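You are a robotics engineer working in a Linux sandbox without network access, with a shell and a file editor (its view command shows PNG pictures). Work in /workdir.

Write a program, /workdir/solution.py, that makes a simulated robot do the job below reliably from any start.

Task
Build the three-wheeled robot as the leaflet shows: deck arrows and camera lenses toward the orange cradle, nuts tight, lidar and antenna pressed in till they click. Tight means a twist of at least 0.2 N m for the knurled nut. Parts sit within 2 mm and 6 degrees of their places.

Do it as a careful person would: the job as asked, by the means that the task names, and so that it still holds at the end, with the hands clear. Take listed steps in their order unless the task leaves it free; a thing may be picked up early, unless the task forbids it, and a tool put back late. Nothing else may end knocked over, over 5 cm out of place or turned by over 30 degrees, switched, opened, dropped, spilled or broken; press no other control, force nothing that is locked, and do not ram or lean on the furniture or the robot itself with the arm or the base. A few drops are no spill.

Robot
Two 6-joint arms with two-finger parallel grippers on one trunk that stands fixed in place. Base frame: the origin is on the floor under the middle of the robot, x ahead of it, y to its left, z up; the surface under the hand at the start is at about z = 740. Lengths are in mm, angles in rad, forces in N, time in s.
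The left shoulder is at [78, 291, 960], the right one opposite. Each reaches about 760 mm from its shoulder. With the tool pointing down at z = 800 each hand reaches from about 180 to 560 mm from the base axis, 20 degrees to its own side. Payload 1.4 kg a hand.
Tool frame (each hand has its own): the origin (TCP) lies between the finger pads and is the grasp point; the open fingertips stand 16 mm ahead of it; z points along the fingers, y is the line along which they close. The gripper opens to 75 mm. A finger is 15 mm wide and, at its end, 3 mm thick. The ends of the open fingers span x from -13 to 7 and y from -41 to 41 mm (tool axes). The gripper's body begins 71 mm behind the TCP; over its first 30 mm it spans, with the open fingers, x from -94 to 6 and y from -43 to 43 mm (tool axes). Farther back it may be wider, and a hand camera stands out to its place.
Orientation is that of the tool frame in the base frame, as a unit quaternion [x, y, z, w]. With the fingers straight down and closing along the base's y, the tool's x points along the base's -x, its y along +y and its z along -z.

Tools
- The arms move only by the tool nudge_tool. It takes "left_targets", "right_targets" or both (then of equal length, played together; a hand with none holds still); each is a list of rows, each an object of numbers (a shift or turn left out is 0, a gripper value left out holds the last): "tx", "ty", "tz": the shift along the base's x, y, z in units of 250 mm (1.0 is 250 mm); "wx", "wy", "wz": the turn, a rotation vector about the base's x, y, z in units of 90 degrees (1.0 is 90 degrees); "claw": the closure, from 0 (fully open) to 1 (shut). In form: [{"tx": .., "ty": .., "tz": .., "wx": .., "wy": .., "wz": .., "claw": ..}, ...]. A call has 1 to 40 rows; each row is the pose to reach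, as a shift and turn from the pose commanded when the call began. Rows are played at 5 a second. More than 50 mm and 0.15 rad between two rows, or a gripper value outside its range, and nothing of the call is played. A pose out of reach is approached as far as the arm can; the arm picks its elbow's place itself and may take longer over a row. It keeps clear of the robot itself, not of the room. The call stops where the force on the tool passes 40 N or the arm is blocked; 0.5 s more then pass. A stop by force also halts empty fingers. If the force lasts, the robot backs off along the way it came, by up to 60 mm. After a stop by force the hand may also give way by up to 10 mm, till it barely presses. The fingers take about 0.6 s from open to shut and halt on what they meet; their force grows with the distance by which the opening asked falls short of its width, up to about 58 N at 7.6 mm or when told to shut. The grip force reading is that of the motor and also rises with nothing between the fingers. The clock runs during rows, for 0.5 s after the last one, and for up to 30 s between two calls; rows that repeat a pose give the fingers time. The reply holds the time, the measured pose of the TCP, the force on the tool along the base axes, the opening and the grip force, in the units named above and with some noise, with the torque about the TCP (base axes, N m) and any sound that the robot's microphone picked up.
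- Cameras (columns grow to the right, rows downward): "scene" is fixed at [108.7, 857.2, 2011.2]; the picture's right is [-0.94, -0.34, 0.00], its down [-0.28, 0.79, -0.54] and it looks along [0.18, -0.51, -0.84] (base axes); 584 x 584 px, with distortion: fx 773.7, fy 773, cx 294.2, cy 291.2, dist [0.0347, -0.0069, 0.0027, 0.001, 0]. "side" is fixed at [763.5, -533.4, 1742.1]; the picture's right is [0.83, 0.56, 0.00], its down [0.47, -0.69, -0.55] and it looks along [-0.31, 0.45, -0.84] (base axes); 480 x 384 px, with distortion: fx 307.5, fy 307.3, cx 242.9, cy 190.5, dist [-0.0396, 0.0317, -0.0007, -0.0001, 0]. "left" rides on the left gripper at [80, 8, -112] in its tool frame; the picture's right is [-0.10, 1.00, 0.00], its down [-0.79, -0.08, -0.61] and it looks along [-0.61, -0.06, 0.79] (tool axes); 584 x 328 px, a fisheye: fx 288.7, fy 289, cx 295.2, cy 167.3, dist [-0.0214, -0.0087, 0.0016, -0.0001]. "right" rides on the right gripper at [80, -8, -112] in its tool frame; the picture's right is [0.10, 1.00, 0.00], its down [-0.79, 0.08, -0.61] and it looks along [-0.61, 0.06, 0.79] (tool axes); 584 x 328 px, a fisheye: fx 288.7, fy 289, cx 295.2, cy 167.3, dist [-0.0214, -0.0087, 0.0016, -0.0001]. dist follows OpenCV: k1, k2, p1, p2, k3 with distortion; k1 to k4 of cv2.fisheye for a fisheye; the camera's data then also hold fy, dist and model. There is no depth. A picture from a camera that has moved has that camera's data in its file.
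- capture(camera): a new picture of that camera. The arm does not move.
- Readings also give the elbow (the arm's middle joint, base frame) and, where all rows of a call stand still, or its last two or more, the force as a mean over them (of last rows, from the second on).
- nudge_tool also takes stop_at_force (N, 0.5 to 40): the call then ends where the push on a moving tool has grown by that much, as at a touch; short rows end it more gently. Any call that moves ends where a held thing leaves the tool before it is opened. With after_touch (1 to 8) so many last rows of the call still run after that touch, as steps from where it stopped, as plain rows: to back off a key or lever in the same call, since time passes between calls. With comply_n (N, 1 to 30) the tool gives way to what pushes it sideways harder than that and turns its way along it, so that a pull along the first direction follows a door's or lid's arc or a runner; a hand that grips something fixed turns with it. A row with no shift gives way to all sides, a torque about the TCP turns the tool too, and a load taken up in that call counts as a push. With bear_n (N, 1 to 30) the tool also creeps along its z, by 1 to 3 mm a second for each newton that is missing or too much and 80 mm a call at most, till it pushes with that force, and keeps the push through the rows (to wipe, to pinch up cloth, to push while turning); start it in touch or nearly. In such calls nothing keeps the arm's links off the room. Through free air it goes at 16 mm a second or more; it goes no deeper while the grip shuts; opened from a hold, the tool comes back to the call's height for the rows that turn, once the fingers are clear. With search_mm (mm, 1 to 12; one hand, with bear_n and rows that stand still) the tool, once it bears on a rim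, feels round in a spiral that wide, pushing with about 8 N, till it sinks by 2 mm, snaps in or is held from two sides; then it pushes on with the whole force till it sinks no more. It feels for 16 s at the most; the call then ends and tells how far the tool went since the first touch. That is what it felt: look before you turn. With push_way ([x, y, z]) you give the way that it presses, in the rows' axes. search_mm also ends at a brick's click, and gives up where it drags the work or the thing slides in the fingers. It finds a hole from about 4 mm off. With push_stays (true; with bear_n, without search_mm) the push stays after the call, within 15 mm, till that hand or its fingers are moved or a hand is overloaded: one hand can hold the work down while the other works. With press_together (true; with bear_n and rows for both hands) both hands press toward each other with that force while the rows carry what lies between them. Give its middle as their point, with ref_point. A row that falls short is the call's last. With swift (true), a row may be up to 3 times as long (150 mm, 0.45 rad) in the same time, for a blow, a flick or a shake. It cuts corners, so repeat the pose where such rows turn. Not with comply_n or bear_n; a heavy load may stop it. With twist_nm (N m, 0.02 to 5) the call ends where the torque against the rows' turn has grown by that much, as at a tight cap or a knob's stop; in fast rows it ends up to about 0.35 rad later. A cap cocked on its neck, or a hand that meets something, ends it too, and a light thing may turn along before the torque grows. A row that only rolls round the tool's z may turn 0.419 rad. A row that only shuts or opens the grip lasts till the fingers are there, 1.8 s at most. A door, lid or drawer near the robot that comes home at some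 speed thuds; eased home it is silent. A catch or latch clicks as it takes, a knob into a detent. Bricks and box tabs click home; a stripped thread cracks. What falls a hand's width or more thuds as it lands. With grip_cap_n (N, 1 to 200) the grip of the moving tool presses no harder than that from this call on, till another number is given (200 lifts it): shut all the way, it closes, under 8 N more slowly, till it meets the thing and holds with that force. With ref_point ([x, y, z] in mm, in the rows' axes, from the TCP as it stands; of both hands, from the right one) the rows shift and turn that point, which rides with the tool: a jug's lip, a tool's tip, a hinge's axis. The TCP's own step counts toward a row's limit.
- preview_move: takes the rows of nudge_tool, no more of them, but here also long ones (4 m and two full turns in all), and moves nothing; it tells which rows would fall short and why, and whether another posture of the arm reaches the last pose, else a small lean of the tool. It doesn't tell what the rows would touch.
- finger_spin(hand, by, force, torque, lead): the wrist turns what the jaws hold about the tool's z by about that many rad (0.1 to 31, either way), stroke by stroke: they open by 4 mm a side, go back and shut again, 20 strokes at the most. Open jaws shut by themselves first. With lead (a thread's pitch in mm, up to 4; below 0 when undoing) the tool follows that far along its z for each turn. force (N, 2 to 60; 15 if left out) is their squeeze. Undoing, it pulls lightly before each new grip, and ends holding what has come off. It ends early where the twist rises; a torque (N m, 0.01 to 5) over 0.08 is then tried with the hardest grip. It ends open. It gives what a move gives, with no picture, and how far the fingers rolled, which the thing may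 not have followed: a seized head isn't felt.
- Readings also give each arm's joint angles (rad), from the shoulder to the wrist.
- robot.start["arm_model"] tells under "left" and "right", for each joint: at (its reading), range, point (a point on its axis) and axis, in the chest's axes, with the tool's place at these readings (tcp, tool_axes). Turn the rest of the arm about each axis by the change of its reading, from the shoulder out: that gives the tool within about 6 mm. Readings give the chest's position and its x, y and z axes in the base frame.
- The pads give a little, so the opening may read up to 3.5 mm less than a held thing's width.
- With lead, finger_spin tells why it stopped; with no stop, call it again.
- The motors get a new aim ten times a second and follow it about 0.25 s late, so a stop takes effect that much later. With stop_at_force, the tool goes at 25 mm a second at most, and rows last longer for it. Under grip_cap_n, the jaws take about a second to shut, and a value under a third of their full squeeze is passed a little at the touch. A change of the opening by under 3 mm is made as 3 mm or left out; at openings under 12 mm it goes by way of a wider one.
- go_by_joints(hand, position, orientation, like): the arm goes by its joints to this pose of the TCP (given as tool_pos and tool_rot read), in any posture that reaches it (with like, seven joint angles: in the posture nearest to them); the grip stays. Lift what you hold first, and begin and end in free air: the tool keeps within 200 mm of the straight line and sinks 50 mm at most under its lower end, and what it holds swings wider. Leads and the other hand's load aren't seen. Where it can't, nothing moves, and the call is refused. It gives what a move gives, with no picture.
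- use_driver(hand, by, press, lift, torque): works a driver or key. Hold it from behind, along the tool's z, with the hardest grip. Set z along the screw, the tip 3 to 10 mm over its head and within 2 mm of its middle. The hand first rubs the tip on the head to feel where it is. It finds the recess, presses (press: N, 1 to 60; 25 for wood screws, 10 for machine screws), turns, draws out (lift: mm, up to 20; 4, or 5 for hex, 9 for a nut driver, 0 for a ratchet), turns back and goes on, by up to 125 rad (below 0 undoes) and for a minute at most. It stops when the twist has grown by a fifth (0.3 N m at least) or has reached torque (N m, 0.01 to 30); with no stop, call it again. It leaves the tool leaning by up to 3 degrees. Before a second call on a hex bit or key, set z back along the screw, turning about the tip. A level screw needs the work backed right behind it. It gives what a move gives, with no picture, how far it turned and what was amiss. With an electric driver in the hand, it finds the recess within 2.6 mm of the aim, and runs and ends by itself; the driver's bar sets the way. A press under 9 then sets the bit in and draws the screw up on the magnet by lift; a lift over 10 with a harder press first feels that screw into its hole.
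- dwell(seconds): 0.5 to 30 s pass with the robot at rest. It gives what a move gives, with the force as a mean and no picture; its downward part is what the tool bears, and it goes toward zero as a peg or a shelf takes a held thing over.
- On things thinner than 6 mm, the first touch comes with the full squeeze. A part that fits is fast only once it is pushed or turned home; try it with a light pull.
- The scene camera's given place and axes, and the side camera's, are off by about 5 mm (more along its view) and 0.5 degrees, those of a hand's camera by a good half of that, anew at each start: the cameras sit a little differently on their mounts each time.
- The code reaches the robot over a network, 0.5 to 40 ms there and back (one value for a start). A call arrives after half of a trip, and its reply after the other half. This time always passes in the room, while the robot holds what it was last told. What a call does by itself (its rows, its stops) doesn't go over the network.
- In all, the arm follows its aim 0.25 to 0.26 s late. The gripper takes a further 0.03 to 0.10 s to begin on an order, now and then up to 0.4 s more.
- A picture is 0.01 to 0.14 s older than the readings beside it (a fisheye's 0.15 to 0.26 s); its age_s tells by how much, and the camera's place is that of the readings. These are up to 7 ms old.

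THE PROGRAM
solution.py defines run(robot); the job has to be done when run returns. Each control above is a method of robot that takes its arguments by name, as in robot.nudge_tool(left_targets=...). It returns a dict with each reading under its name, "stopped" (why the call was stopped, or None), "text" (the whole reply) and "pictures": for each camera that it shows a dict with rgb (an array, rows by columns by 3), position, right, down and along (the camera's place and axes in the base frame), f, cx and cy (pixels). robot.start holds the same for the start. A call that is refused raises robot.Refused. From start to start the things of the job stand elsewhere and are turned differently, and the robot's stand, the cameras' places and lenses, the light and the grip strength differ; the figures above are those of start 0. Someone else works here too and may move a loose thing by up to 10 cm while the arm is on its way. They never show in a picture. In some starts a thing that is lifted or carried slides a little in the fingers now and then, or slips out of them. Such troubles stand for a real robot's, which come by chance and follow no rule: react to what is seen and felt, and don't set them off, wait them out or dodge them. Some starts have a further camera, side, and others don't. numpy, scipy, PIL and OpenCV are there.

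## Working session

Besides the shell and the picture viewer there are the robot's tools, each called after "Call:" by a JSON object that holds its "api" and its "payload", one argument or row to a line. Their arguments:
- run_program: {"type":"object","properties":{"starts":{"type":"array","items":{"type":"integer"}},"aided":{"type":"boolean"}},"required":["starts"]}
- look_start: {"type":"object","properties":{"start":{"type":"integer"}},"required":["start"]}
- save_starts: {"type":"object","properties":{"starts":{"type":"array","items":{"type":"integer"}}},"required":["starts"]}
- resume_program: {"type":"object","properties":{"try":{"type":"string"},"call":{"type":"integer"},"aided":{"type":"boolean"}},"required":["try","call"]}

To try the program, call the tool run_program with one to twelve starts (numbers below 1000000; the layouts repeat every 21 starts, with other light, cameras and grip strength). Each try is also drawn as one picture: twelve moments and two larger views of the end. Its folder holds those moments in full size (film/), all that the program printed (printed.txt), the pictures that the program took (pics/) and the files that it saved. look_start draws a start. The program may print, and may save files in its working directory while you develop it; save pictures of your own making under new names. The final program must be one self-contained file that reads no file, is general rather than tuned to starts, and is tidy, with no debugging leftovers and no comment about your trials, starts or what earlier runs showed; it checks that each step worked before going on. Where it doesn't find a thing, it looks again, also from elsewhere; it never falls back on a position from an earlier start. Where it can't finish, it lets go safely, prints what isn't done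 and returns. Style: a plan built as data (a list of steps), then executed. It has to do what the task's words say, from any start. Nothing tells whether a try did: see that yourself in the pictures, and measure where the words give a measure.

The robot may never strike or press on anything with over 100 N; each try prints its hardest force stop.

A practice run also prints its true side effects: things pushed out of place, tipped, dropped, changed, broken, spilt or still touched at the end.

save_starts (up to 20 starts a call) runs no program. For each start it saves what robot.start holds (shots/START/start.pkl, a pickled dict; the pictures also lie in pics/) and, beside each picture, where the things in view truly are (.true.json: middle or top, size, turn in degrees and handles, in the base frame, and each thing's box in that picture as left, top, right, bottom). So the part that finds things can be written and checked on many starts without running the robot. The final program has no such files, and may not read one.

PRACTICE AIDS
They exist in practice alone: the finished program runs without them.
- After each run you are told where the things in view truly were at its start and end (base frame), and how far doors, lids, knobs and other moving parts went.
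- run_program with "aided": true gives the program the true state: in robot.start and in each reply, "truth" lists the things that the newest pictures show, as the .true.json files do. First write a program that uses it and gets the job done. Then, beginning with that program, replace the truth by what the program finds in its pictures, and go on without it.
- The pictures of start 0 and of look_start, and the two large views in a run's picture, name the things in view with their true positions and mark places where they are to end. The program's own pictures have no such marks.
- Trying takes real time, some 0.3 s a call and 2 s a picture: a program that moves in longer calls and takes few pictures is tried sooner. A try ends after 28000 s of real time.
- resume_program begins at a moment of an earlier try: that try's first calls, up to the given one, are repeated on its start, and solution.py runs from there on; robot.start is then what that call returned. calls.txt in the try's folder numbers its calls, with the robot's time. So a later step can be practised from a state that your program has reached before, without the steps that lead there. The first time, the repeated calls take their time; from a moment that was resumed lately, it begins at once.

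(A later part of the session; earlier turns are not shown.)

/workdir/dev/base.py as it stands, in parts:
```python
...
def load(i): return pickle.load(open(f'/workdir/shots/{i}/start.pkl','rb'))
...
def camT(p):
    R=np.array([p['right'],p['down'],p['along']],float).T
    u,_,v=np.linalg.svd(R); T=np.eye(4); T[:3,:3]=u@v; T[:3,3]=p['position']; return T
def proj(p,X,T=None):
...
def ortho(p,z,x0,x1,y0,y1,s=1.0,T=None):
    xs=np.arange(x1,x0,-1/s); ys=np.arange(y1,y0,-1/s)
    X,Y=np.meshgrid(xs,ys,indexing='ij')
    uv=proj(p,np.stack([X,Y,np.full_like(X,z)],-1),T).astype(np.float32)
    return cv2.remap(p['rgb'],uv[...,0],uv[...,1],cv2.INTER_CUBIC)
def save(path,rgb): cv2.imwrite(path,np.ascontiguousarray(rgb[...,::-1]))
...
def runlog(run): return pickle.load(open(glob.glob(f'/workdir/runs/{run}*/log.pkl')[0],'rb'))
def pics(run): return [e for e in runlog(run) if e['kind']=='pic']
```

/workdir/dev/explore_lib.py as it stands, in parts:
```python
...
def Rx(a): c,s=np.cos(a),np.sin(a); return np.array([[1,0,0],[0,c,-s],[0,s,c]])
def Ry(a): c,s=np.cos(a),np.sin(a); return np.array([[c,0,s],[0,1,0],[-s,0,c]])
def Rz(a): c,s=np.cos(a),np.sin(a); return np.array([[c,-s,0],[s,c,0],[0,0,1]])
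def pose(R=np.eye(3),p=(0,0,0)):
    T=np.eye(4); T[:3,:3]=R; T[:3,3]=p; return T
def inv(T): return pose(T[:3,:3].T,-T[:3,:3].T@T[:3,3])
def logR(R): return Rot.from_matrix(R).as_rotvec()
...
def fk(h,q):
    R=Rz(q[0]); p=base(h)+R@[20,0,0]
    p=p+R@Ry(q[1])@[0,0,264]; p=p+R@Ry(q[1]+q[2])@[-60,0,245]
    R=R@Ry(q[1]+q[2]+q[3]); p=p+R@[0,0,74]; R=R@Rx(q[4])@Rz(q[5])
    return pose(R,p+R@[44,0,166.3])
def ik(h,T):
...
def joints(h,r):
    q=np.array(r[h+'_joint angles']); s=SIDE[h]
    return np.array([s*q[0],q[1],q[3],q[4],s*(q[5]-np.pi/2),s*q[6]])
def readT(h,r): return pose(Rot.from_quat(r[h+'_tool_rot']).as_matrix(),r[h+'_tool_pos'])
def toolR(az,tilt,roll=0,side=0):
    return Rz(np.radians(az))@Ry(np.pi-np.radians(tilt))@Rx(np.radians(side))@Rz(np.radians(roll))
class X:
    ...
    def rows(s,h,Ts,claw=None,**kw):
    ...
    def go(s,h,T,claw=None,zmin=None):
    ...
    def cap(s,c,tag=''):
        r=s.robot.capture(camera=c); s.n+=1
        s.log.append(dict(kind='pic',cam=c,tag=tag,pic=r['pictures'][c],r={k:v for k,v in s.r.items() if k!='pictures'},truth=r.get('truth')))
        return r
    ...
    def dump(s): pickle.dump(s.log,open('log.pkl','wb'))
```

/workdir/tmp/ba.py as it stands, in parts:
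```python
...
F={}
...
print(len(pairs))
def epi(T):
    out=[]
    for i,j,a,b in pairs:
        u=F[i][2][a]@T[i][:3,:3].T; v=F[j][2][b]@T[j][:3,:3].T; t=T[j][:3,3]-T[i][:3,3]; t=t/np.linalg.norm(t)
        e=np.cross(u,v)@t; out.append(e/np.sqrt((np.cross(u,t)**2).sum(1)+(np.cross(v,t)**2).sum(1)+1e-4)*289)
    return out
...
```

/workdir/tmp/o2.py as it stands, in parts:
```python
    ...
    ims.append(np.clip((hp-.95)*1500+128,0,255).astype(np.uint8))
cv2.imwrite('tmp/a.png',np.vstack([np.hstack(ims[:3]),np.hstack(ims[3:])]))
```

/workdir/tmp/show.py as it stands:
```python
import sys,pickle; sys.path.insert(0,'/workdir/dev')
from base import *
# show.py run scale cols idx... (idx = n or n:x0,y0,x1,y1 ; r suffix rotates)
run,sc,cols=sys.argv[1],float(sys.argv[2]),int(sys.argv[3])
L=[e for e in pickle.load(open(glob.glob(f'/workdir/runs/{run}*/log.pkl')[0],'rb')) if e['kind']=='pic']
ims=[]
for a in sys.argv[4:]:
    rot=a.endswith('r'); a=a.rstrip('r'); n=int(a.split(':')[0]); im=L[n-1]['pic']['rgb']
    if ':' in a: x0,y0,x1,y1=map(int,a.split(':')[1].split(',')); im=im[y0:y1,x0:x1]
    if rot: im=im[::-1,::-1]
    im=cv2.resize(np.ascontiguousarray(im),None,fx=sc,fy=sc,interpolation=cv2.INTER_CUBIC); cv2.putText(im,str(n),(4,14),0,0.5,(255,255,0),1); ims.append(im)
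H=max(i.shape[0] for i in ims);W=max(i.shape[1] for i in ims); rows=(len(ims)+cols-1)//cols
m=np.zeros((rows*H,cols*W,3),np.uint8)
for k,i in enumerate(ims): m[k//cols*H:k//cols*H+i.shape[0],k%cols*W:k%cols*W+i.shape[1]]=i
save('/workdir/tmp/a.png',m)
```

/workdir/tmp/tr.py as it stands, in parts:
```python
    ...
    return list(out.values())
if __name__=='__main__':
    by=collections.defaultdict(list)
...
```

```bash
kill -- -$(cat /tmp/bash_jobs.1000/52e831c9f14e/pid); cd /workdir; python3 - <<'E'
s=open('tmp/ba.py').read()
a=s.index('def epi(T)')
s=s[:a]+'''
I=np.concatenate([[idx.index(p[0])]*len(p[2]) for p in pairs]);Jn=np.concatenate([[idx.index(p[1])]*len(p[2]) for p in pairs])
U=np.concatenate([F[i][2][a] for i,j,a,b in pairs]);V=np.concatenate([F[j][2][b] for i,j,a,b in pairs]); print(len(U),flush=True)
pickle.dump((idx,I,Jn,U,V,mask),open('tmp/match005.pkl','wb'))
'''
open('tmp/ba.py','w').write(s)
E
time timeout 400 python3 -u tmp/ba.py
cat > tmp/ba2.py <<'E'
import sys; sys.path.insert(0,'dev')
from base import *
from explore_lib import *
L=pics('005'); idx,I,J,U,V,mask=pickle.load(open('tmp/match005.pkl','rb')); N=len(idx)
def epi(A,B):
    u=np.einsum('nij,nj->ni',A[I,:3,:3],U); v=np.einsum('nij,nj->ni',B[J,:3,:3],V); t=B[J,:3,3]-A[I,:3,3]; t/=np.linalg.norm(t,axis=1,keepdims=True)
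    return (np.cross(u,v)*t).sum(1)/np.sqrt((np.cross(u,t)**2).sum(1)+(np.cross(v,t)**2).sum(1)+1e-4)*289
Q=[joints(L[i]['cam'],L[i]['r']) for i in idx]; H=[L[i]['cam'] for i in idx]; C=[inv(fk(h,q))@camT(L[i]['pic']) for h,q,i in zip(H,Q,idx)]
def Ts(d): return np.array([fk(h,q+e)@c for h,q,c,e in zip(H,Q,C,d)])
G=np.zeros((6*N,12))
for k,h in enumerate(H): G[6*k:6*k+6,(0 if h=='left' else 6):][:,:6]=np.eye(6)
d=np.zeros((N,6))
for sc,sig in [(10,1e-4)]*4+[(4,1e-4)]*4+[(3,.003)]*4+[(1.5,.01)]*5+[(.7,.01)]*10:
    T=Ts(d); r=epi(T,T); A=np.zeros((len(r),6*N))
    for k in range(6):
        e=np.zeros(6);e[k]=1e-5; T2=Ts(d+e); A[np.arange(len(r)),6*I+k]=(epi(T2,T)-r)/1e-5; A[np.arange(len(r)),6*J+k]=(epi(T,T2)-r)/1e-5
    w=1/(1+(r/sc)**2)**2/sc**2; P=np.linalg.inv(G@G.T*.03**2+np.eye(6*N)*sig**2)
    d-=np.linalg.solve((A*w[:,None]).T@A+P,A.T@(w*r)+P@d.ravel()).reshape(N,6)
print(np.median(abs(r)))
T=Ts(d); pickle.dump(({i:t for i,t in zip(idx,T)},mask),open('tmp/ba005.pkl','wb'))
for k,i in enumerate(idx):
    A=fk(H[k],Q[k]); B=fk(H[k],Q[k]+d[k])
    print(i+1,H[k][0],((abs(r)<1)&((I==k)|(J==k))).sum(),'dq',np.degrees(d[k]),'tcp',(B[:3,3]-A[:3,3]).round(1),'q',np.degrees(Q[k]).round().astype(int))
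E
time timeout 150 python3 tmp/ba2.py
```

```text
837
32528
0.6469128549024677
1 l 1762 dq [-0.03  0.2   0.84 -1.33 -1.21 -1.14] tcp [ 1.6  2.  -4.1] q [-14  31  81  19   0   0]
2 l 1849 dq [-0.05  0.23  0.84 -2.21 -1.29 -1.15] tcp [ 6.2  0.8 -4.1] q [-15  59  37  58   0   0]
3 l 1556 dq [-0.11  0.45  0.7  -1.7  -1.23 -1.23] tcp [ 3.5  0.1 -5.1] q [-25  45  61  27   0   0]
4 l 1698 dq [ 0.15  0.43 -0.21 -1.8  -1.49 -0.88] tcp [ 9.2 -1.7 -3.4] q [-41  45  59  77   0   0]
5 l 2064 dq [ 0.3   0.11  0.3  -0.88 -1.26 -0.78] tcp [ 4.8  2.4 -1.5] q [-41  14 105  43   0  -1]
6 l 1664 dq [ 0.54 -0.2   0.51 -1.14 -0.96 -0.68] tcp [4.8 2.7 0. ] q [-41  -9 133  22   0  -1]
7 l 1115 dq [ 0.42  0.95 -1.04 -1.53 -1.59 -1.04] tcp [11.7 -1.4 -1.7] q [-45  36  71  72  -1  54]
8 l 712 dq [-0.58  0.38 -0.28 -1.41 -1.66 -0.95] tcp [ 5.8 -4.2 -2.9] q [-37  40  65  74   0 -55]
9 l 160 dq [ 0.24  0.97 -0.97 -1.41 -1.74 -1.6 ] tcp [10.6 -0.9 -1.1] q [-45  33  80  69  -1  94]
10 l 1312 dq [-0.85  0.67 -0.69 -1.34 -1.72 -0.99] tcp [ 6.2 -5.9 -2.6] q [-35  34  75  70   0 -94]
11 l 1056 dq [ 0.03  0.73 -0.49 -1.26 -1.9  -1.17] tcp [ 7.4  2.1 -5.7] q [-20  36  75  71  31  23]
12 l 1844 dq [-0.29 -0.    0.23 -1.82 -0.99 -0.86] tcp [ 3.3 -5.9 -1.4] q [-63  37  73  72 -30 -25]
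15 l 759 dq [-0.1   0.37 -0.34 -1.05 -1.52 -1.22] tcp [ 5.7  2.2 -2. ] q [-5 45 74 60 -1 -1]
16 l 925 dq [-0.06  0.06  0.38 -0.88 -1.34 -1.22] tcp [ 1.2  2.5 -1.2] q [ -5  21 118  18  -1  -1]
17 l 1423 dq [ 0.27  0.96 -1.29 -1.07 -1.43 -1.18] tcp [10.1  3.7  0.1] q [-12  31  98  49  -1  80]
18 l 505 dq [-1.14  0.43 -0.26 -1.55 -1.58 -1.31] tcp [ 7.6 -3.1 -2.9] q [  4  35  93  52   0 -81]
19 l 192 dq [ 0.16 -0.08 -0.15 -0.95 -1.54 -1.38] tcp [ 6.   2.7 -0.1] q [-14  14 125  42   0  -2]
20 l 708 dq [ 0.41 -0.55  0.27 -0.59 -1.07 -0.83] tcp [2.9 3.4 1.2] q [-15 -17 156  17  -1  -2]
21 l 871 dq [ 0.89  0.56 -0.72 -1.44 -1.46 -0.61] tcp [11.   2.9  1.5] q [-27   1 141  38  -1  74]
22 l 382 dq [-1.28  0.11 -0.19 -1.39 -1.52 -1.42] tcp [ 7.1 -1.  -0.9] q [  1   4 137  38  -1 -76]
23 l 222 dq [-0.58  0.31  0.13 -1.53 -1.18 -1.83] tcp [ 4.5  2.4 -3. ] q [ 39  21 114  45  -1  -2]
24 l 402 dq [-0.35  0.54  0.14 -1.35 -1.08 -1.26] tcp [ 2.4  2.6 -1.4] q [ 38  -3 146  14  -1  -2]
25 l 119 dq [ 0.01  0.65 -0.63 -1.51 -1.07 -1.37] tcp [5.7 6.4 0.1] q [ 28  10 130  39  -1  77]
26 l 118 dq [-1.31  0.44  0.07 -1.66 -1.18 -1.28] tcp [ 6.   2.2 -3.2] q [ 51  13 126  40   0 -78]
27 l 492 dq [-0.23  0.26  0.46 -1.72 -1.18 -1.66] tcp [ 3.6  1.4 -2.5] q [16 34 94 27  0 -2]
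28 l 30 dq [ 0.24  0.61 -0.6  -1.72 -1.07 -1.59] tcp [ 6.3  6.3 -1.4] q [11 53 60 66  0 83]
29 l 22 dq [-0.7   0.48 -0.16 -1.56 -1.58 -0.77] tcp [ 6.5  1.  -4.3] q [ 23  58  50  71   0 -83]
30 r 498 dq [ 0.28  0.82  0.33 -2.9   1.5   2.78] tcp [ 9.1  2.2 -8.4] q [16 32 85 64  0  1]
31 r 1041 dq [-0.13  0.91 -0.02 -2.06  1.18  2.78] tcp [ 7.7  0.2 -2.3] q [ 16  -1 129  28   0   1]
32 r 712 dq [ 0.41  0.57  0.69 -3.35  1.8   2.51] tcp [11.4 -0.4 -7.6] q [ 9 26 94 59  0 83]
33 r 763 dq [ 0.21  0.94  0.26 -2.79  1.54  3.45] tcp [ 6.9 -0.3 -5.9] q [ 21  25  97  59   0 -83]
34 r 899 dq [ 0.34  1.14 -0.07 -2.95  1.46  2.51] tcp [11.2 -1.6 -8.6] q [-8 32 85 63  1  1]
35 r 981 dq [ 0.2   1.06  0.04 -2.32  1.25  2.86] tcp [ 7.9 -1.4 -3.3] q [ -8   2 126  28   1   1]
36 r 108 dq [ 0.34  0.85  0.41 -3.08  1.81  2.78] tcp [10.3 -5.8 -8. ] q [-16  24  96  58   1  83]
37 r 197 dq [ 0.24  1.08  0.2  -2.84  1.58  3.49] tcp [ 6.6 -2.9 -6.3] q [ -3  24  99  58   0 -82]
38 r 719 dq [ 0.3   1.16  0.02 -2.95  1.5   2.49] tcp [ 9.6 -4.7 -8.5] q [-22  23  99  58   1   1]
39 r 976 dq [ 0.03  1.13  0.27 -2.48  1.15  2.77] tcp [ 6.3 -3.6 -3.4] q [-21 -12 138  29   1   1]
40 r 70 dq [ 0.31  0.95  0.14 -2.93  1.72  2.49] tcp [ 8.9 -8.5 -6.9] q [-30  17 107  55   1  83]
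41 r 54 dq [ 0.    1.12 -0.04 -2.78  1.45  3.12] tcp [ 6.5 -5.9 -4.9] q [-17  16 110  55   1 -82]
42 r 137 dq [ 0.22  0.87  0.14 -2.79  1.56  2.43] tcp [ 8.2  3.9 -6.2] q [ 35  18 118  44   0   1]
43 r 279 dq [-0.15  0.84  0.45 -2.79  1.16  2.73] tcp [ 6.6  2.4 -2.3] q [ 36 -10 150  16   0   2]
44 r 668 dq [ 0.14  0.49  0.69 -3.37  1.81  2.42] tcp [11.  -0.1 -5.8] q [ 22  10 130  39   1  78]
45 r 85 dq [ 0.05  0.9   0.08 -2.71  1.56  2.91] tcp [ 7.2  2.1 -3.1] q [ 46   9 132  39   0 -77]
46 r 542 dq [ 0.43  0.9   0.21 -2.54  1.46  2.69] tcp [ 6.1  4.6 -6.3] q [24 49 69 38  1  0]
47 r 313 dq [ 0.31  1.    0.14 -3.04  1.61  2.87] tcp [ 9.6  0.1 -6.8] q [  7  17 122  41   1   1]
48 r 257 dq [-0.25  1.08  0.41 -2.92  1.16  2.71] tcp [ 7.1 -1.4 -2.7] q [  7 -13 153  16   1   2]
49 r 163 dq [ 0.22  0.55  0.64 -3.38  1.88  2.37] tcp [ 9.5 -5.5 -5.8] q [ -8   7 134  39   1  76]
50 r 790 dq [ 0.08  0.92  0.17 -2.81  1.53  3.36] tcp [ 6.8 -1.3 -3.3] q [ 18   5 136  39   1 -75]
real	0m17.219s
user	0m24.577s
sys	0m1.086s

real	0m9.323s
user	0m11.425s
sys	0m0.780s
```

```bash
cd /workdir; cat > tmp/o3.py <<'E'
import sys; sys.path.insert(0,'dev')
from base import *
L=pics('005'); TT,mask=pickle.load(open('tmp/ba005.pkl','rb'))
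def grid(n,z,cx,cy,r,s,step=20):
    im=ortho(L[n-1]['pic'],z,cx-r,cx+r,cy-r,cy+r,s,TT[n-1]).copy()
    for a in range(-(r//step)*step,r+1,step):
        for b in range(-(r//step)*step,r+1,step): cv2.circle(im,(int((r-b)*s),int((r-a)*s)),2 if a==b==0 else 1,(255,0,0) if a and b else (0,255,0),-1)
    cv2.putText(im,f'{n} z{z}',(5,15),0,.5,(255,255,0),1); return im
if __name__=='__main__':
    v=(4,7,8,10,11,12)
    for z in range(756,790,2):
        A=[ortho(L[n-1]['pic'],z,270,490,-80,140,1,TT[n-1]).mean(2) for n in v]; M=[(a>110)*1. for a in A]
        print(z,round(np.std(M,0).mean(),4),end='; ')
    save('tmp/a.png',np.vstack([np.hstack([grid(n,768,380,30,120,2.5) for n in r]) for r in ((7,8,10),(11,12,9))]))
E
python3 tmp/o3.py
```

```text
756 0.2534; 758 0.2487; 760 0.2438; 762 0.2384; 764 0.2321; 766 0.2288; 768 0.2299; 770 0.2343; 772 0.2393; 774 0.2456; 776 0.2527; 778 0.2607; 780 0.2683; 782 0.275; 784 0.2809; 786 0.2865; 788 0.2912; 
```

View /workdir/tmp/a.png

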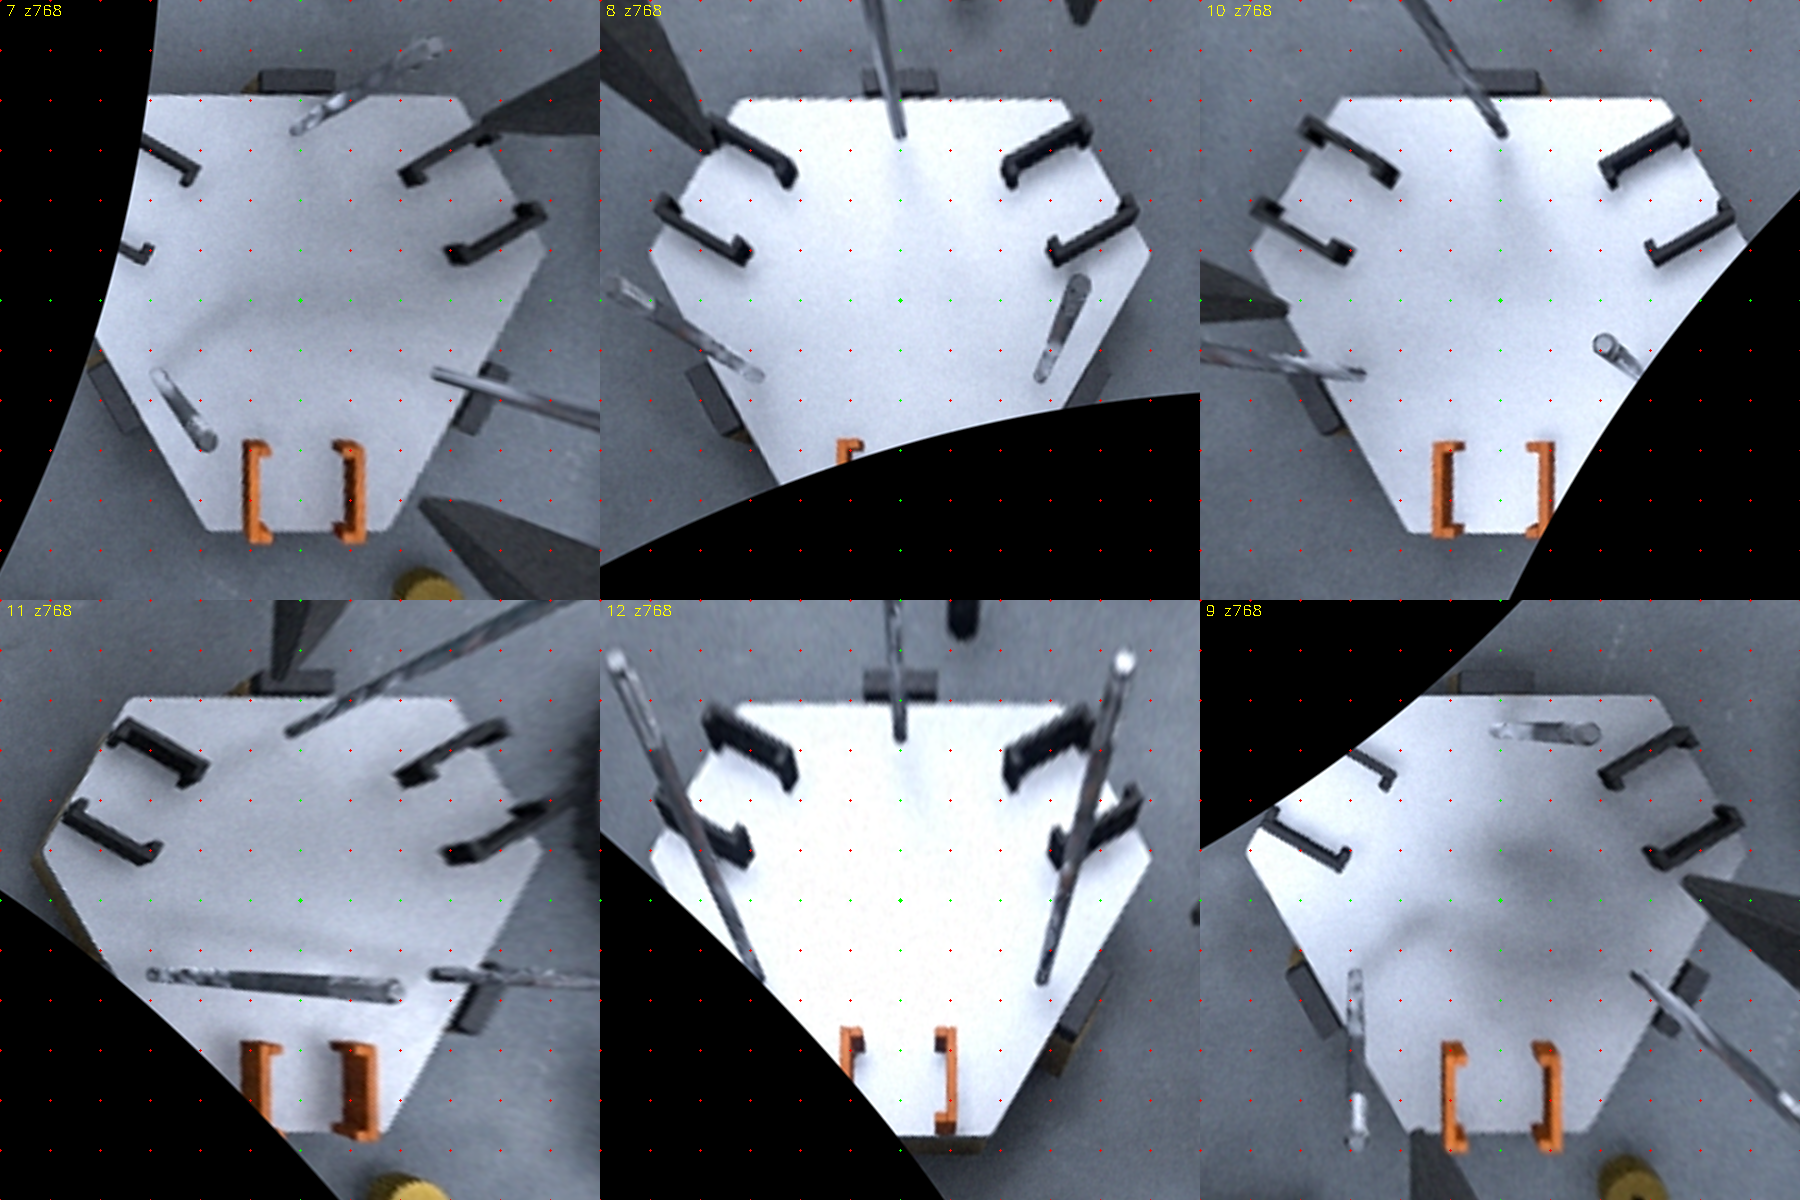

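```bash
cd /workdir; cat > tmp/e2.py <<'E'
def run(robot):
    x=X(robot)
    def goq(h,qs,**k): return x.rows(h,[fk(h,q) for q in qs],**k)
    x.go('right',pose(toolR(-30,0),(274,-450,1000)))
    x.go('left',pose(toolR(-10,30),(520,220,900)))
    q0=ik('left',x.cmd['left'])
    for j in range(6):
        e=np.eye(6)[j]
        for a in [3,3.3,3.6,3.9,3.6,3.0,2.4,1.8,1.2,.6,0,-.6,-1.2,0]:
            q=q0+np.radians(a)*e*(1 if j>2 else .6); goq('left',[q]); x.log[-1]['tag']=('step',j,a)
    for k in range(3): x.r=robot.dwell(seconds=1); x.log.append(dict(kind='move',h='left',cmd=x.cmd['left'],r=x.r,tag=('dwell',0,k)))
    # gripper pictures
    x.go('left',pose(toolR(0,0),(400,250,960)))
    for c in (0,.25,.5,.75,1):
        x.rows('left',[x.cmd['left']]*5,claw=c); x.cap('left','claw')
    x.rows('left',[x.cmd['left']]*5,claw=0)
    x.go('right',pose(toolR(0,0),(400,-250,960)))
    for c in (0,.5,1):
        x.rows('right',[x.cmd['right']]*5,claw=c); x.cap('right','claw')
    x.rows('right',[x.cmd['right']]*5,claw=0)
    for p,R in [((300,-110,960),toolR(70,35)),((300,-110,1020),toolR(70,55))]:
      x.go('right',pose(R,p))
      for az,tilt,roll in [(-20,0,0),(-20,0,-60),(-20,0,-115),(-20,0,60),(-20,0,115),(-20,40,0)]:
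        x.go('left',pose(toolR(az,tilt,roll),(380,130,900)))
        x.cap('right','hand')
    x.dump()
E
cat dev/explore_lib.py tmp/e2.py > solution.py
```

```text
(no output)
```

Call:
{"api": "run_program", "payload": {
  "starts": [9]
}}

```text
start 9: the program ran to its end; ended at 137 s after 135 calls; force stops 0; side effects: none; picture: runs/006_start9/film.png
truly, at the start (base frame, mm): drive unit middle [376.0, 290.0, 761.0], turned 81.0 degrees; drive unit middle [423.0, 463.0, 761.0], turned -3.0 degrees; drive unit middle [400.0, 82.0, 761.0], turned 175.0 degrees; short spacer middle [420.0, -66.0, 755.0], turned 163.0 degrees; short spacer middle [438.0, -337.0, 755.0], turned 173.0 degrees; short spacer middle [523.0, -336.0, 755.0], turned -42.0 degrees; long spacer middle [420.0, 16.0, 765.0], turned -125.0 degrees; long spacer middle [363.0, -14.0, 765.0], turned 17.0 degrees; long spacer middle [482.0, -362.0, 765.0], turned 52.0 degrees; lower deck middle [586.0, 269.0, 760.0], turned -163.0 degrees; upper deck middle [620.0, -205.0, 761.0], turned -90.0 degrees; robot battery middle [564.0, 457.0, 755.0], turned 82.0 degrees; robot computer middle [757.0, 462.0, 751.0], turned -168.0 degrees; stereo camera middle [478.0, -259.0, 754.0], turned -87.0 degrees; knurled nut middle [736.0, 122.0, 748.0], turned 138.0 degrees; knurled nut middle [496.0, -126.0, 748.0], turned 166.0 degrees
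truly, at the end (base frame, mm): drive unit middle [376.0, 290.0, 761.0], turned 81.0 degrees; drive unit middle [423.0, 463.0, 761.0], turned -3.0 degrees; drive unit middle [400.0, 82.0, 761.0], turned 175.0 degrees; short spacer middle [420.0, -66.0, 755.0], turned 163.0 degrees; short spacer middle [438.0, -337.0, 755.0], turned 173.0 degrees; short spacer middle [523.0, -336.0, 755.0], turned -42.0 degrees; long spacer middle [420.0, 16.0, 765.0], turned -125.0 degrees; long spacer middle [363.0, -14.0, 765.0], turned 17.0 degrees; long spacer middle [482.0, -362.0, 765.0], turned 52.0 degrees; lower deck middle [586.0, 269.0, 760.0], turned -163.0 degrees; upper deck middle [620.0, -205.0, 761.0], turned -90.0 degrees; robot battery middle [564.0, 457.0, 755.0], turned 82.0 degrees; robot computer middle [757.0, 462.0, 751.0], turned -168.0 degrees; stereo camera middle [478.0, -259.0, 754.0], turned -87.0 degrees; knurled nut middle [736.0, 122.0, 748.0], turned 138.0 degrees; knurled nut middle [496.0, -126.0, 748.0], turned 166.0 degrees
```

```bash
cd /workdir; cat > tmp/j.py <<'E'
import sys; sys.path.insert(0,'dev')
from base import *
from explore_lib import *
def jac(h,q):
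    T=fk(h,q); J=np.zeros((6,6))
    for k in range(6):
        B=fk(h,q+1e-6*np.eye(6)[k]); J[:3,k]=(B[:3,3]-T[:3,3])/1e-3; J[3:,k]=logR(B[:3,:3]@T[:3,:3].T)/1e-6
    return J
if __name__=='__main__':
  D=[]
  for run in('005','006'):
    for e in runlog(run):
        if e['kind']!='move': continue
        h=e['h']; q=joints(h,e['r']); qc=ik(h,e['cmd']); tau=jac(h,q).T@np.r_[e['r'][h+'_force'],e['r'][h+'_ft_torque']]
        D.append((run,qc-q,tau,q,e.get('tag')))
  for j in range(6):
    print('joint',j,'cmd-q',np.degrees([d[1][j] for d in D if d[4] and d[4][:2]==('step',j)]))
    print('    q',np.degrees([d[3][j] for d in D if d[4] and d[4][:2]==('step',j)]))
    for run in('005','006'):
        a=np.array([d[1][j] for d in D if d[0]==run]);b=np.array([d[2][j] for d in D if d[0]==run]); c=np.polyfit(a,b,1); print('   ',run,'k',c,'res',np.std(b-np.polyval(c,a)).round(2),'range',np.degrees(np.percentile(a,[5,25,75,95])))
  print([np.degrees(d[1]) for d in D if d[4] and d[4][0]=='dwell'])
E
python3 tmp/j.py; python3 tmp/show.py 006 1.05 3 1 3 5 9r 10r 11r 12r 13r 14r 15r 17r 18r
```

```text
joint 0 cmd-q [ 0.26  0.32  0.33  0.28  0.1  -0.03 -0.33 -0.58 -0.25 -0.27 -0.23 -0.3  -0.37  0.18]
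    q [ -8.31  -8.19  -8.02  -7.79  -7.79  -8.02  -8.08  -8.19  -8.88  -9.22  -9.63  -9.91 -10.2  -10.03]
    005 k [-43.77   0.  ] res 0.25 range [-0.5  -0.37  0.27  0.42]
    006 k [-12.49  -0.02] res 0.25 range [-0.3   0.03  0.1   0.39]
joint 1 cmd-q [ 1.29  1.47  1.37  1.43  1.25  0.89  0.53  0.17 -0.19 -0.55 -0.79 -1.15 -1.51 -0.79]
    q [27.79 27.79 28.07 28.19 28.19 28.19 28.19 28.19 28.19 28.19 28.07 28.07 28.07 28.07]
    005 k [24.01  0.2 ] res 0.36 range [-1.56 -1.05  1.17  1.54]
    006 k [-5.6   0.09] res 0.44 range [-1.79 -0.79  0.41  1.3 ]
joint 2 cmd-q [ 0.91  0.69  0.87  0.94  0.76  0.4   0.04 -0.32 -0.68 -0.82 -0.72 -0.96 -0.92 -0.2 ]
    q [92.19 92.59 92.59 92.7  92.7  92.7  92.7  92.7  92.7  92.48 92.02 91.9  91.5  91.5 ]
    005 k [-78.87   0.06] res 0.52 range [-1.45 -1.18  0.83  1.1 ]
    006 k [-71.1   -0.04] res 0.48 range [-0.88 -0.09  0.03  0.95]
joint 3 cmd-q [ 1.13  0.91  0.81  1.    0.64  0.04 -0.56 -0.99 -1.36 -1.56 -1.36 -1.27 -1.07  0.13]
    q [33.29 33.8  34.21 34.32 34.38 34.38 34.38 34.21 33.98 33.58 32.77 32.09 31.28 31.28]
    005 k [39.6   0.32] res 0.85 range [-1.25 -0.87  0.91  1.11]
    006 k [ 3.57 -0.07] res 0.53 range [-1.21 -0.53  0.13  0.68]
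joint 4 cmd-q [ 1.48  1.15  1.05  1.06  0.59  0.05 -0.32 -0.92 -0.72 -1.15 -0.54 -1.14 -0.83  0.26]
    q [ 1.59  2.22  2.62  2.91  3.08  3.03  2.8   2.8   1.99  1.82  0.62  0.62 -0.3  -0.18]
    005 k [-2.16 -0.01] res 0.11 range [-0.76 -0.53  0.41  0.61]
    006 k [-2.73  0.02] res 0.09 range [-0.75  0.2   0.66  0.84]
joint 5 cmd-q [ 1.35  1.14  1.15  1.05  0.75  0.15 -0.39 -0.76 -0.96 -1.05 -0.79 -0.99 -1.07  0.24]
    q [ 1.78  2.29  2.58  2.98  2.98  2.98  2.92  2.69  2.29  1.78  0.92  0.52 -0.   -0.11]
    005 k [-7.26 -0.02] res 0.14 range [-1.   -0.81  0.73  1.08]
    006 k [-1.92 -0.02] res 0.06 range [-1.12  0.42  0.64  1.07]
[array([ 0.06, -0.62,  0.03,  0.13,  0.2 ,  0.24]), array([ 0.06, -0.62, -0.09,  0.13,  0.2 ,  0.24]), array([ 0.06, -0.62, -0.09,  0.13,  0.2 ,  0.24])]
```

View /workdir/tmp/a.png

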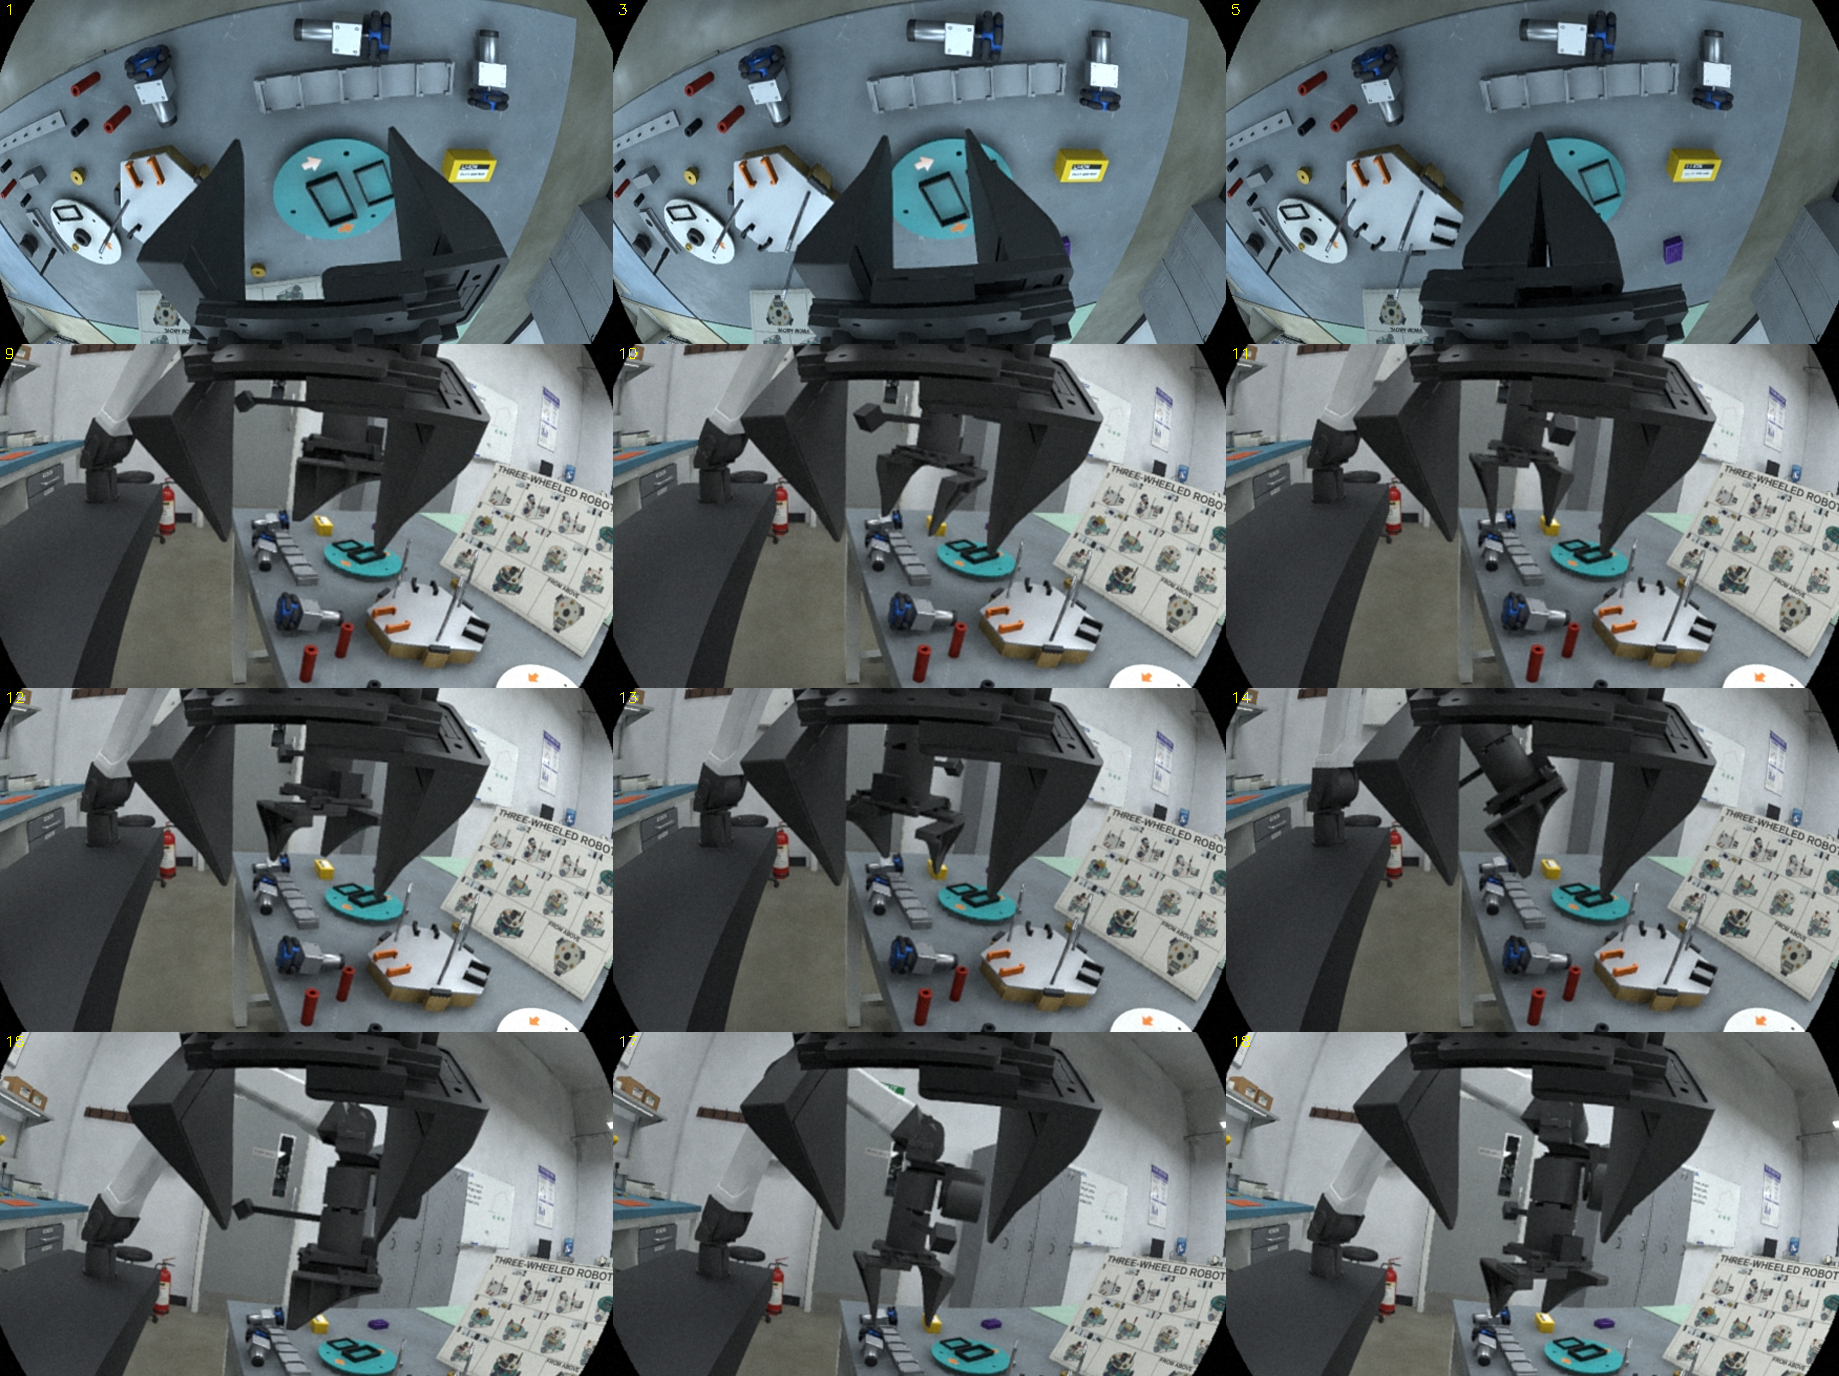

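```bash
cd /workdir; cat > tmp/g.py <<'E'
import sys; sys.path.insert(0,'dev')
from base import *
from explore_lib import *
L=pics('006')
def plane(n,ax,c0,s=3.2):
    e=L[n-1]; T=readT('left',e['r']); a=np.arange(-130,120,1/s); z=np.arange(-260,40,1/s); A,Z=np.meshgrid(a,z)
    P=np.stack([A,0*A+c0,Z] if ax=='x' else [0*A+c0,A,Z],-1)@T[:3,:3].T+T[:3,3]
    uv=proj(e['pic'],P).astype(np.float32); im=cv2.remap(e['pic']['rgb'],uv[...,0],uv[...,1],cv2.INTER_CUBIC)
    im=(255*(im/255.)**.55).astype(np.uint8)
    for u in range(-120,120,20):
        for v in range(-240,40,20): cv2.circle(im,(int((u+130)*s),int((v+260)*s)),2,(255,0,0) if u and v else (0,255,0),-1)
    return im
save('tmp/a.png',np.hstack([plane(15,'x',0),plane(17,'y',0)]))
im=np.vstack([L[0]['pic']['rgb'],L[4]['pic']['rgb']]); im=cv2.resize((255*(im/255.)**.5).astype(np.uint8),None,fx=2.5,fy=2.5,interpolation=cv2.INTER_CUBIC)
save('tmp/b.png',np.vstack([im[280:820],im[1100:]]))
E
python3 tmp/g.py
```

```text
(no output)
```

View /workdir/tmp/a.png

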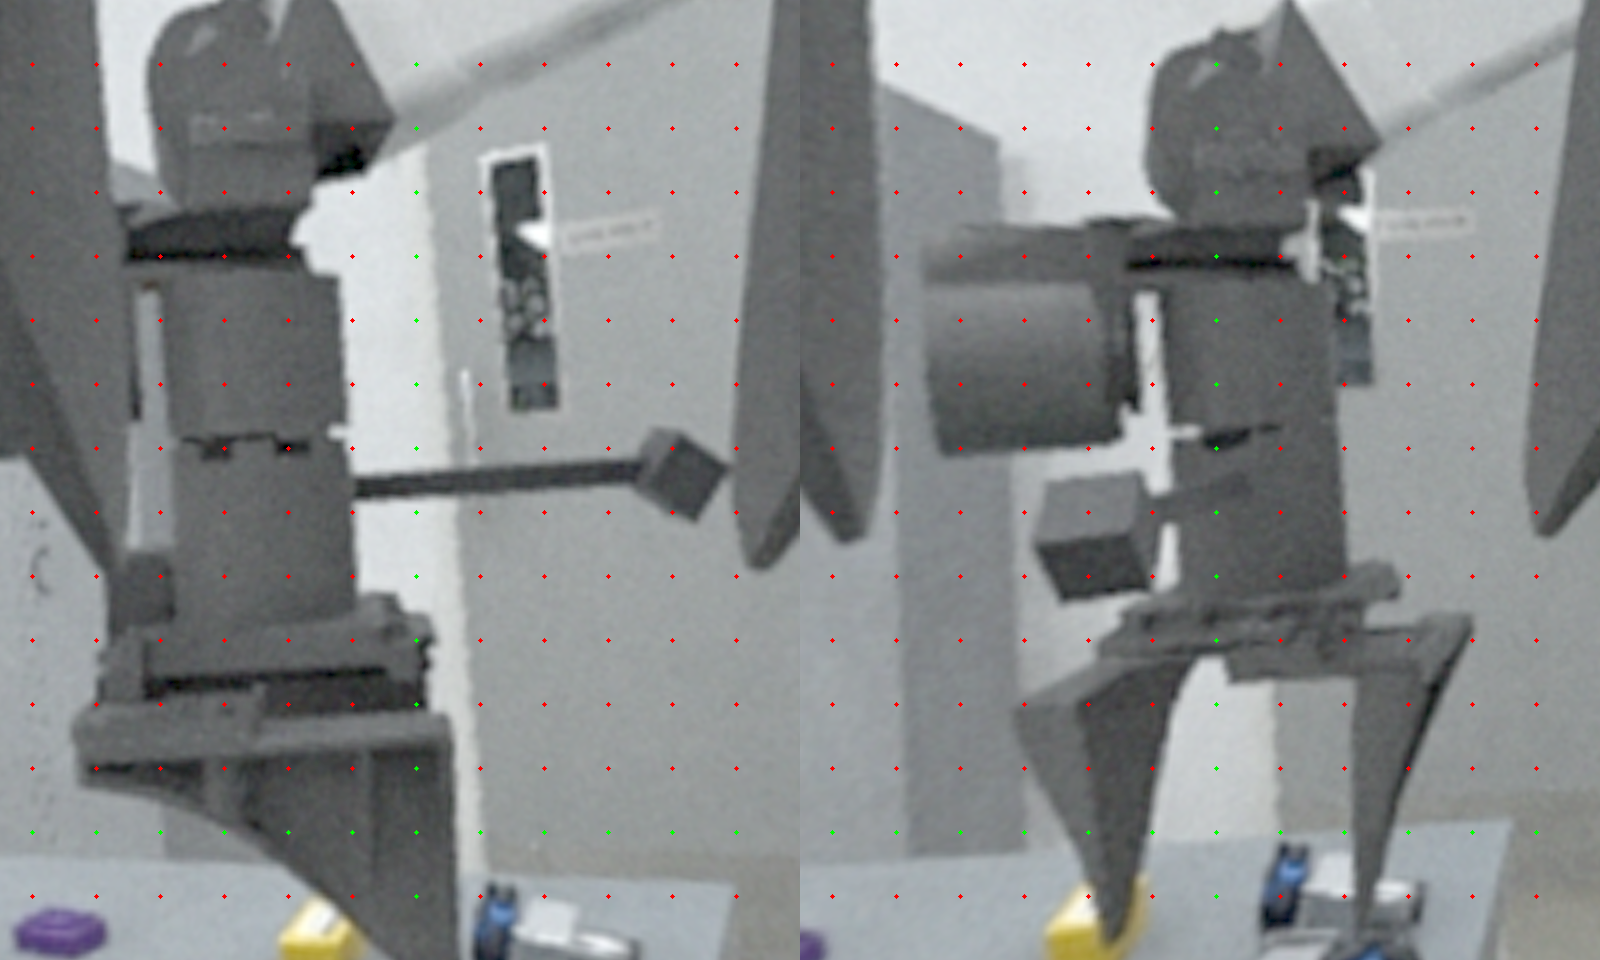

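View /workdir/tmp/b.png

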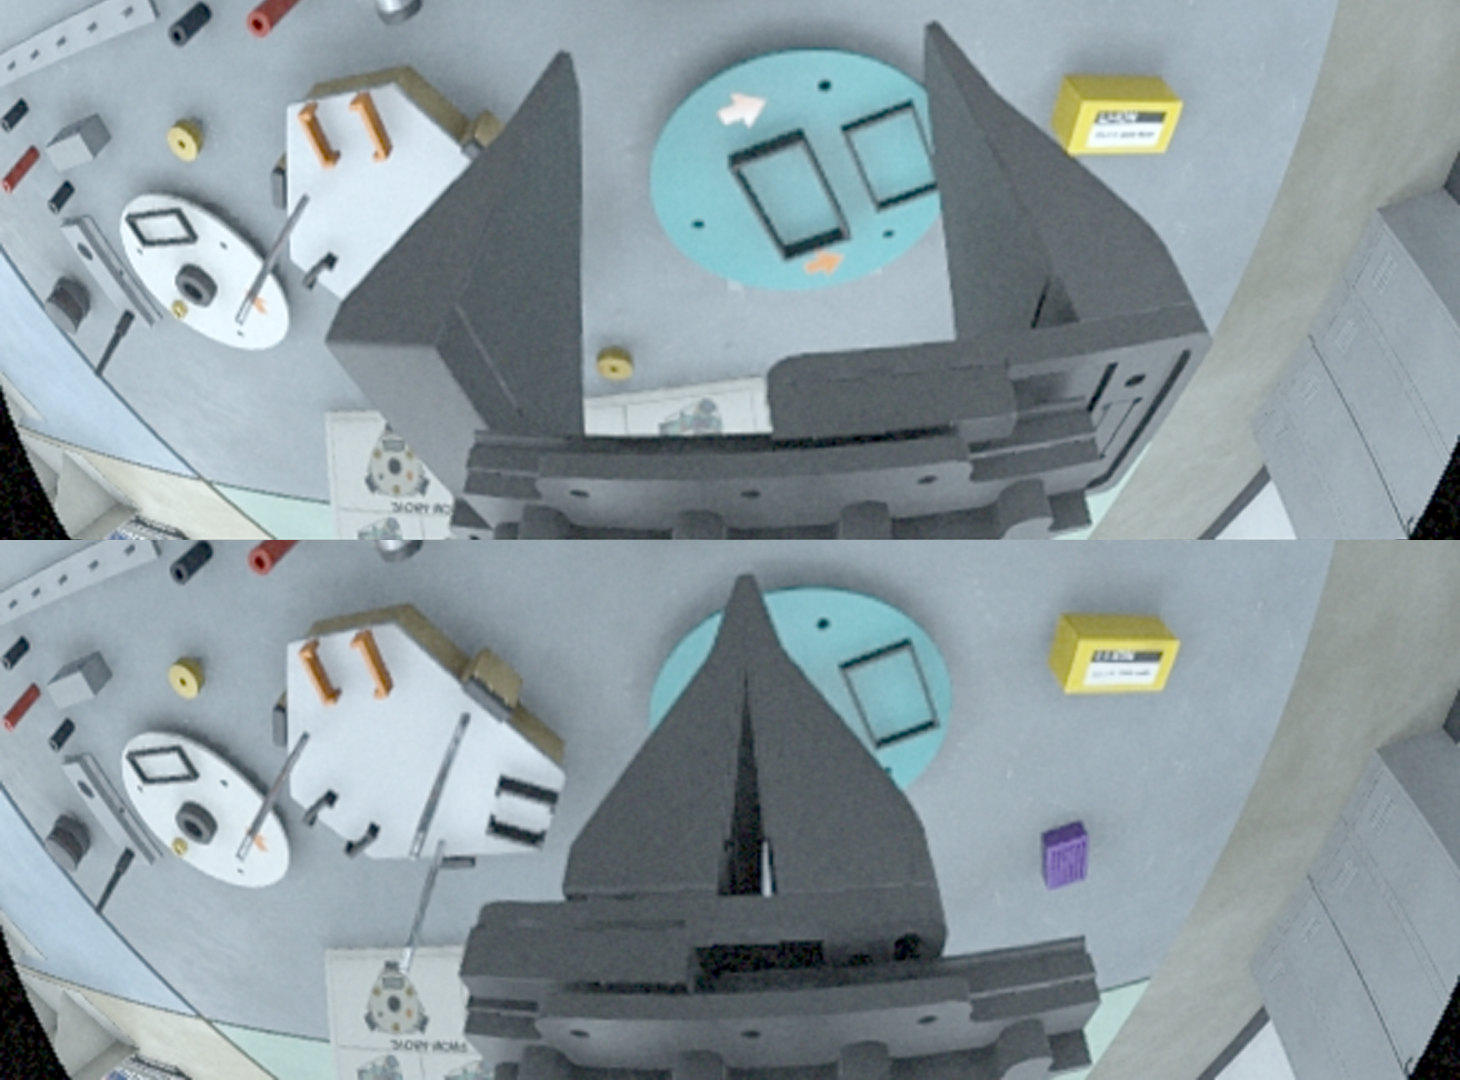

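```bash
cd /workdir; cat > tmp/o4.py <<'E'
import sys; sys.path.insert(0,'dev'); sys.path.insert(0,'tmp')
from o3 import *
from explore_lib import Rz,Ry,Rx,pose
def pl(n,T,ra,rb,s,step=10,g=.7):
    a=np.arange(-ra,ra,1/s); b=np.arange(rb,-rb,-1/s); A,B=np.meshgrid(a,b)
    P=np.stack([A,B,0*A],-1)@T[:3,:3].T+T[:3,3]; p=L[n-1]['pic']
    uv=proj(p,P,TT[n-1]).astype(np.float32); im=cv2.remap(p['rgb'],uv[...,0],uv[...,1],cv2.INTER_CUBIC); im=(255*(im/255.)**g).astype(np.uint8)
    for u in range(-(ra//step)*step,ra+1,step):
        for v in range(-(rb//step)*step,rb+1,step): cv2.circle(im,(int((u+ra)*s),int((rb-v)*s)),1,(255,0,0) if u and v else (0,255,0),-1)
    cv2.putText(im,f'{n}',(5,15),0,.5,(255,255,0),1); return im
if __name__=='__main__':
    r=np.radians
    a=np.hstack([pl(15,pose(Rz(r(79)),(452,271,757)),100,100,3),pl(17,pose(Rz(r(79)),(452,271,757)),100,100,3),pl(32,pose(Rz(r(180)),(420,-205,757)),100,100,3)])
    D=pose(Rz(r(93))@Ry(r(-12)),(282,250,761))
    b=np.hstack([pl(19,D@pose(p=(0,0,17)),60,40,5),pl(21,D@pose(p=(0,0,17)),60,40,5),pl(20,D@pose(Rx(r(-90)),(0,17,0)),60,40,5)])
    c=np.hstack([pl(47,pose(Rz(r(-100))@Rx(r(90)),(350,-422,780)),60,60,5),pl(35,pose(Rz(r(-98))@Rx(r(90)),(460,-360,790)),60,60,5),pl(43,pose(Rz(r(-20))@Rx(r(90)),(240,-33,750)),60,60,5)])
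    save('tmp/a.png',np.vstack([a,b,c]))
E
python3 tmp/o4.py
```

```text
(no output)
```

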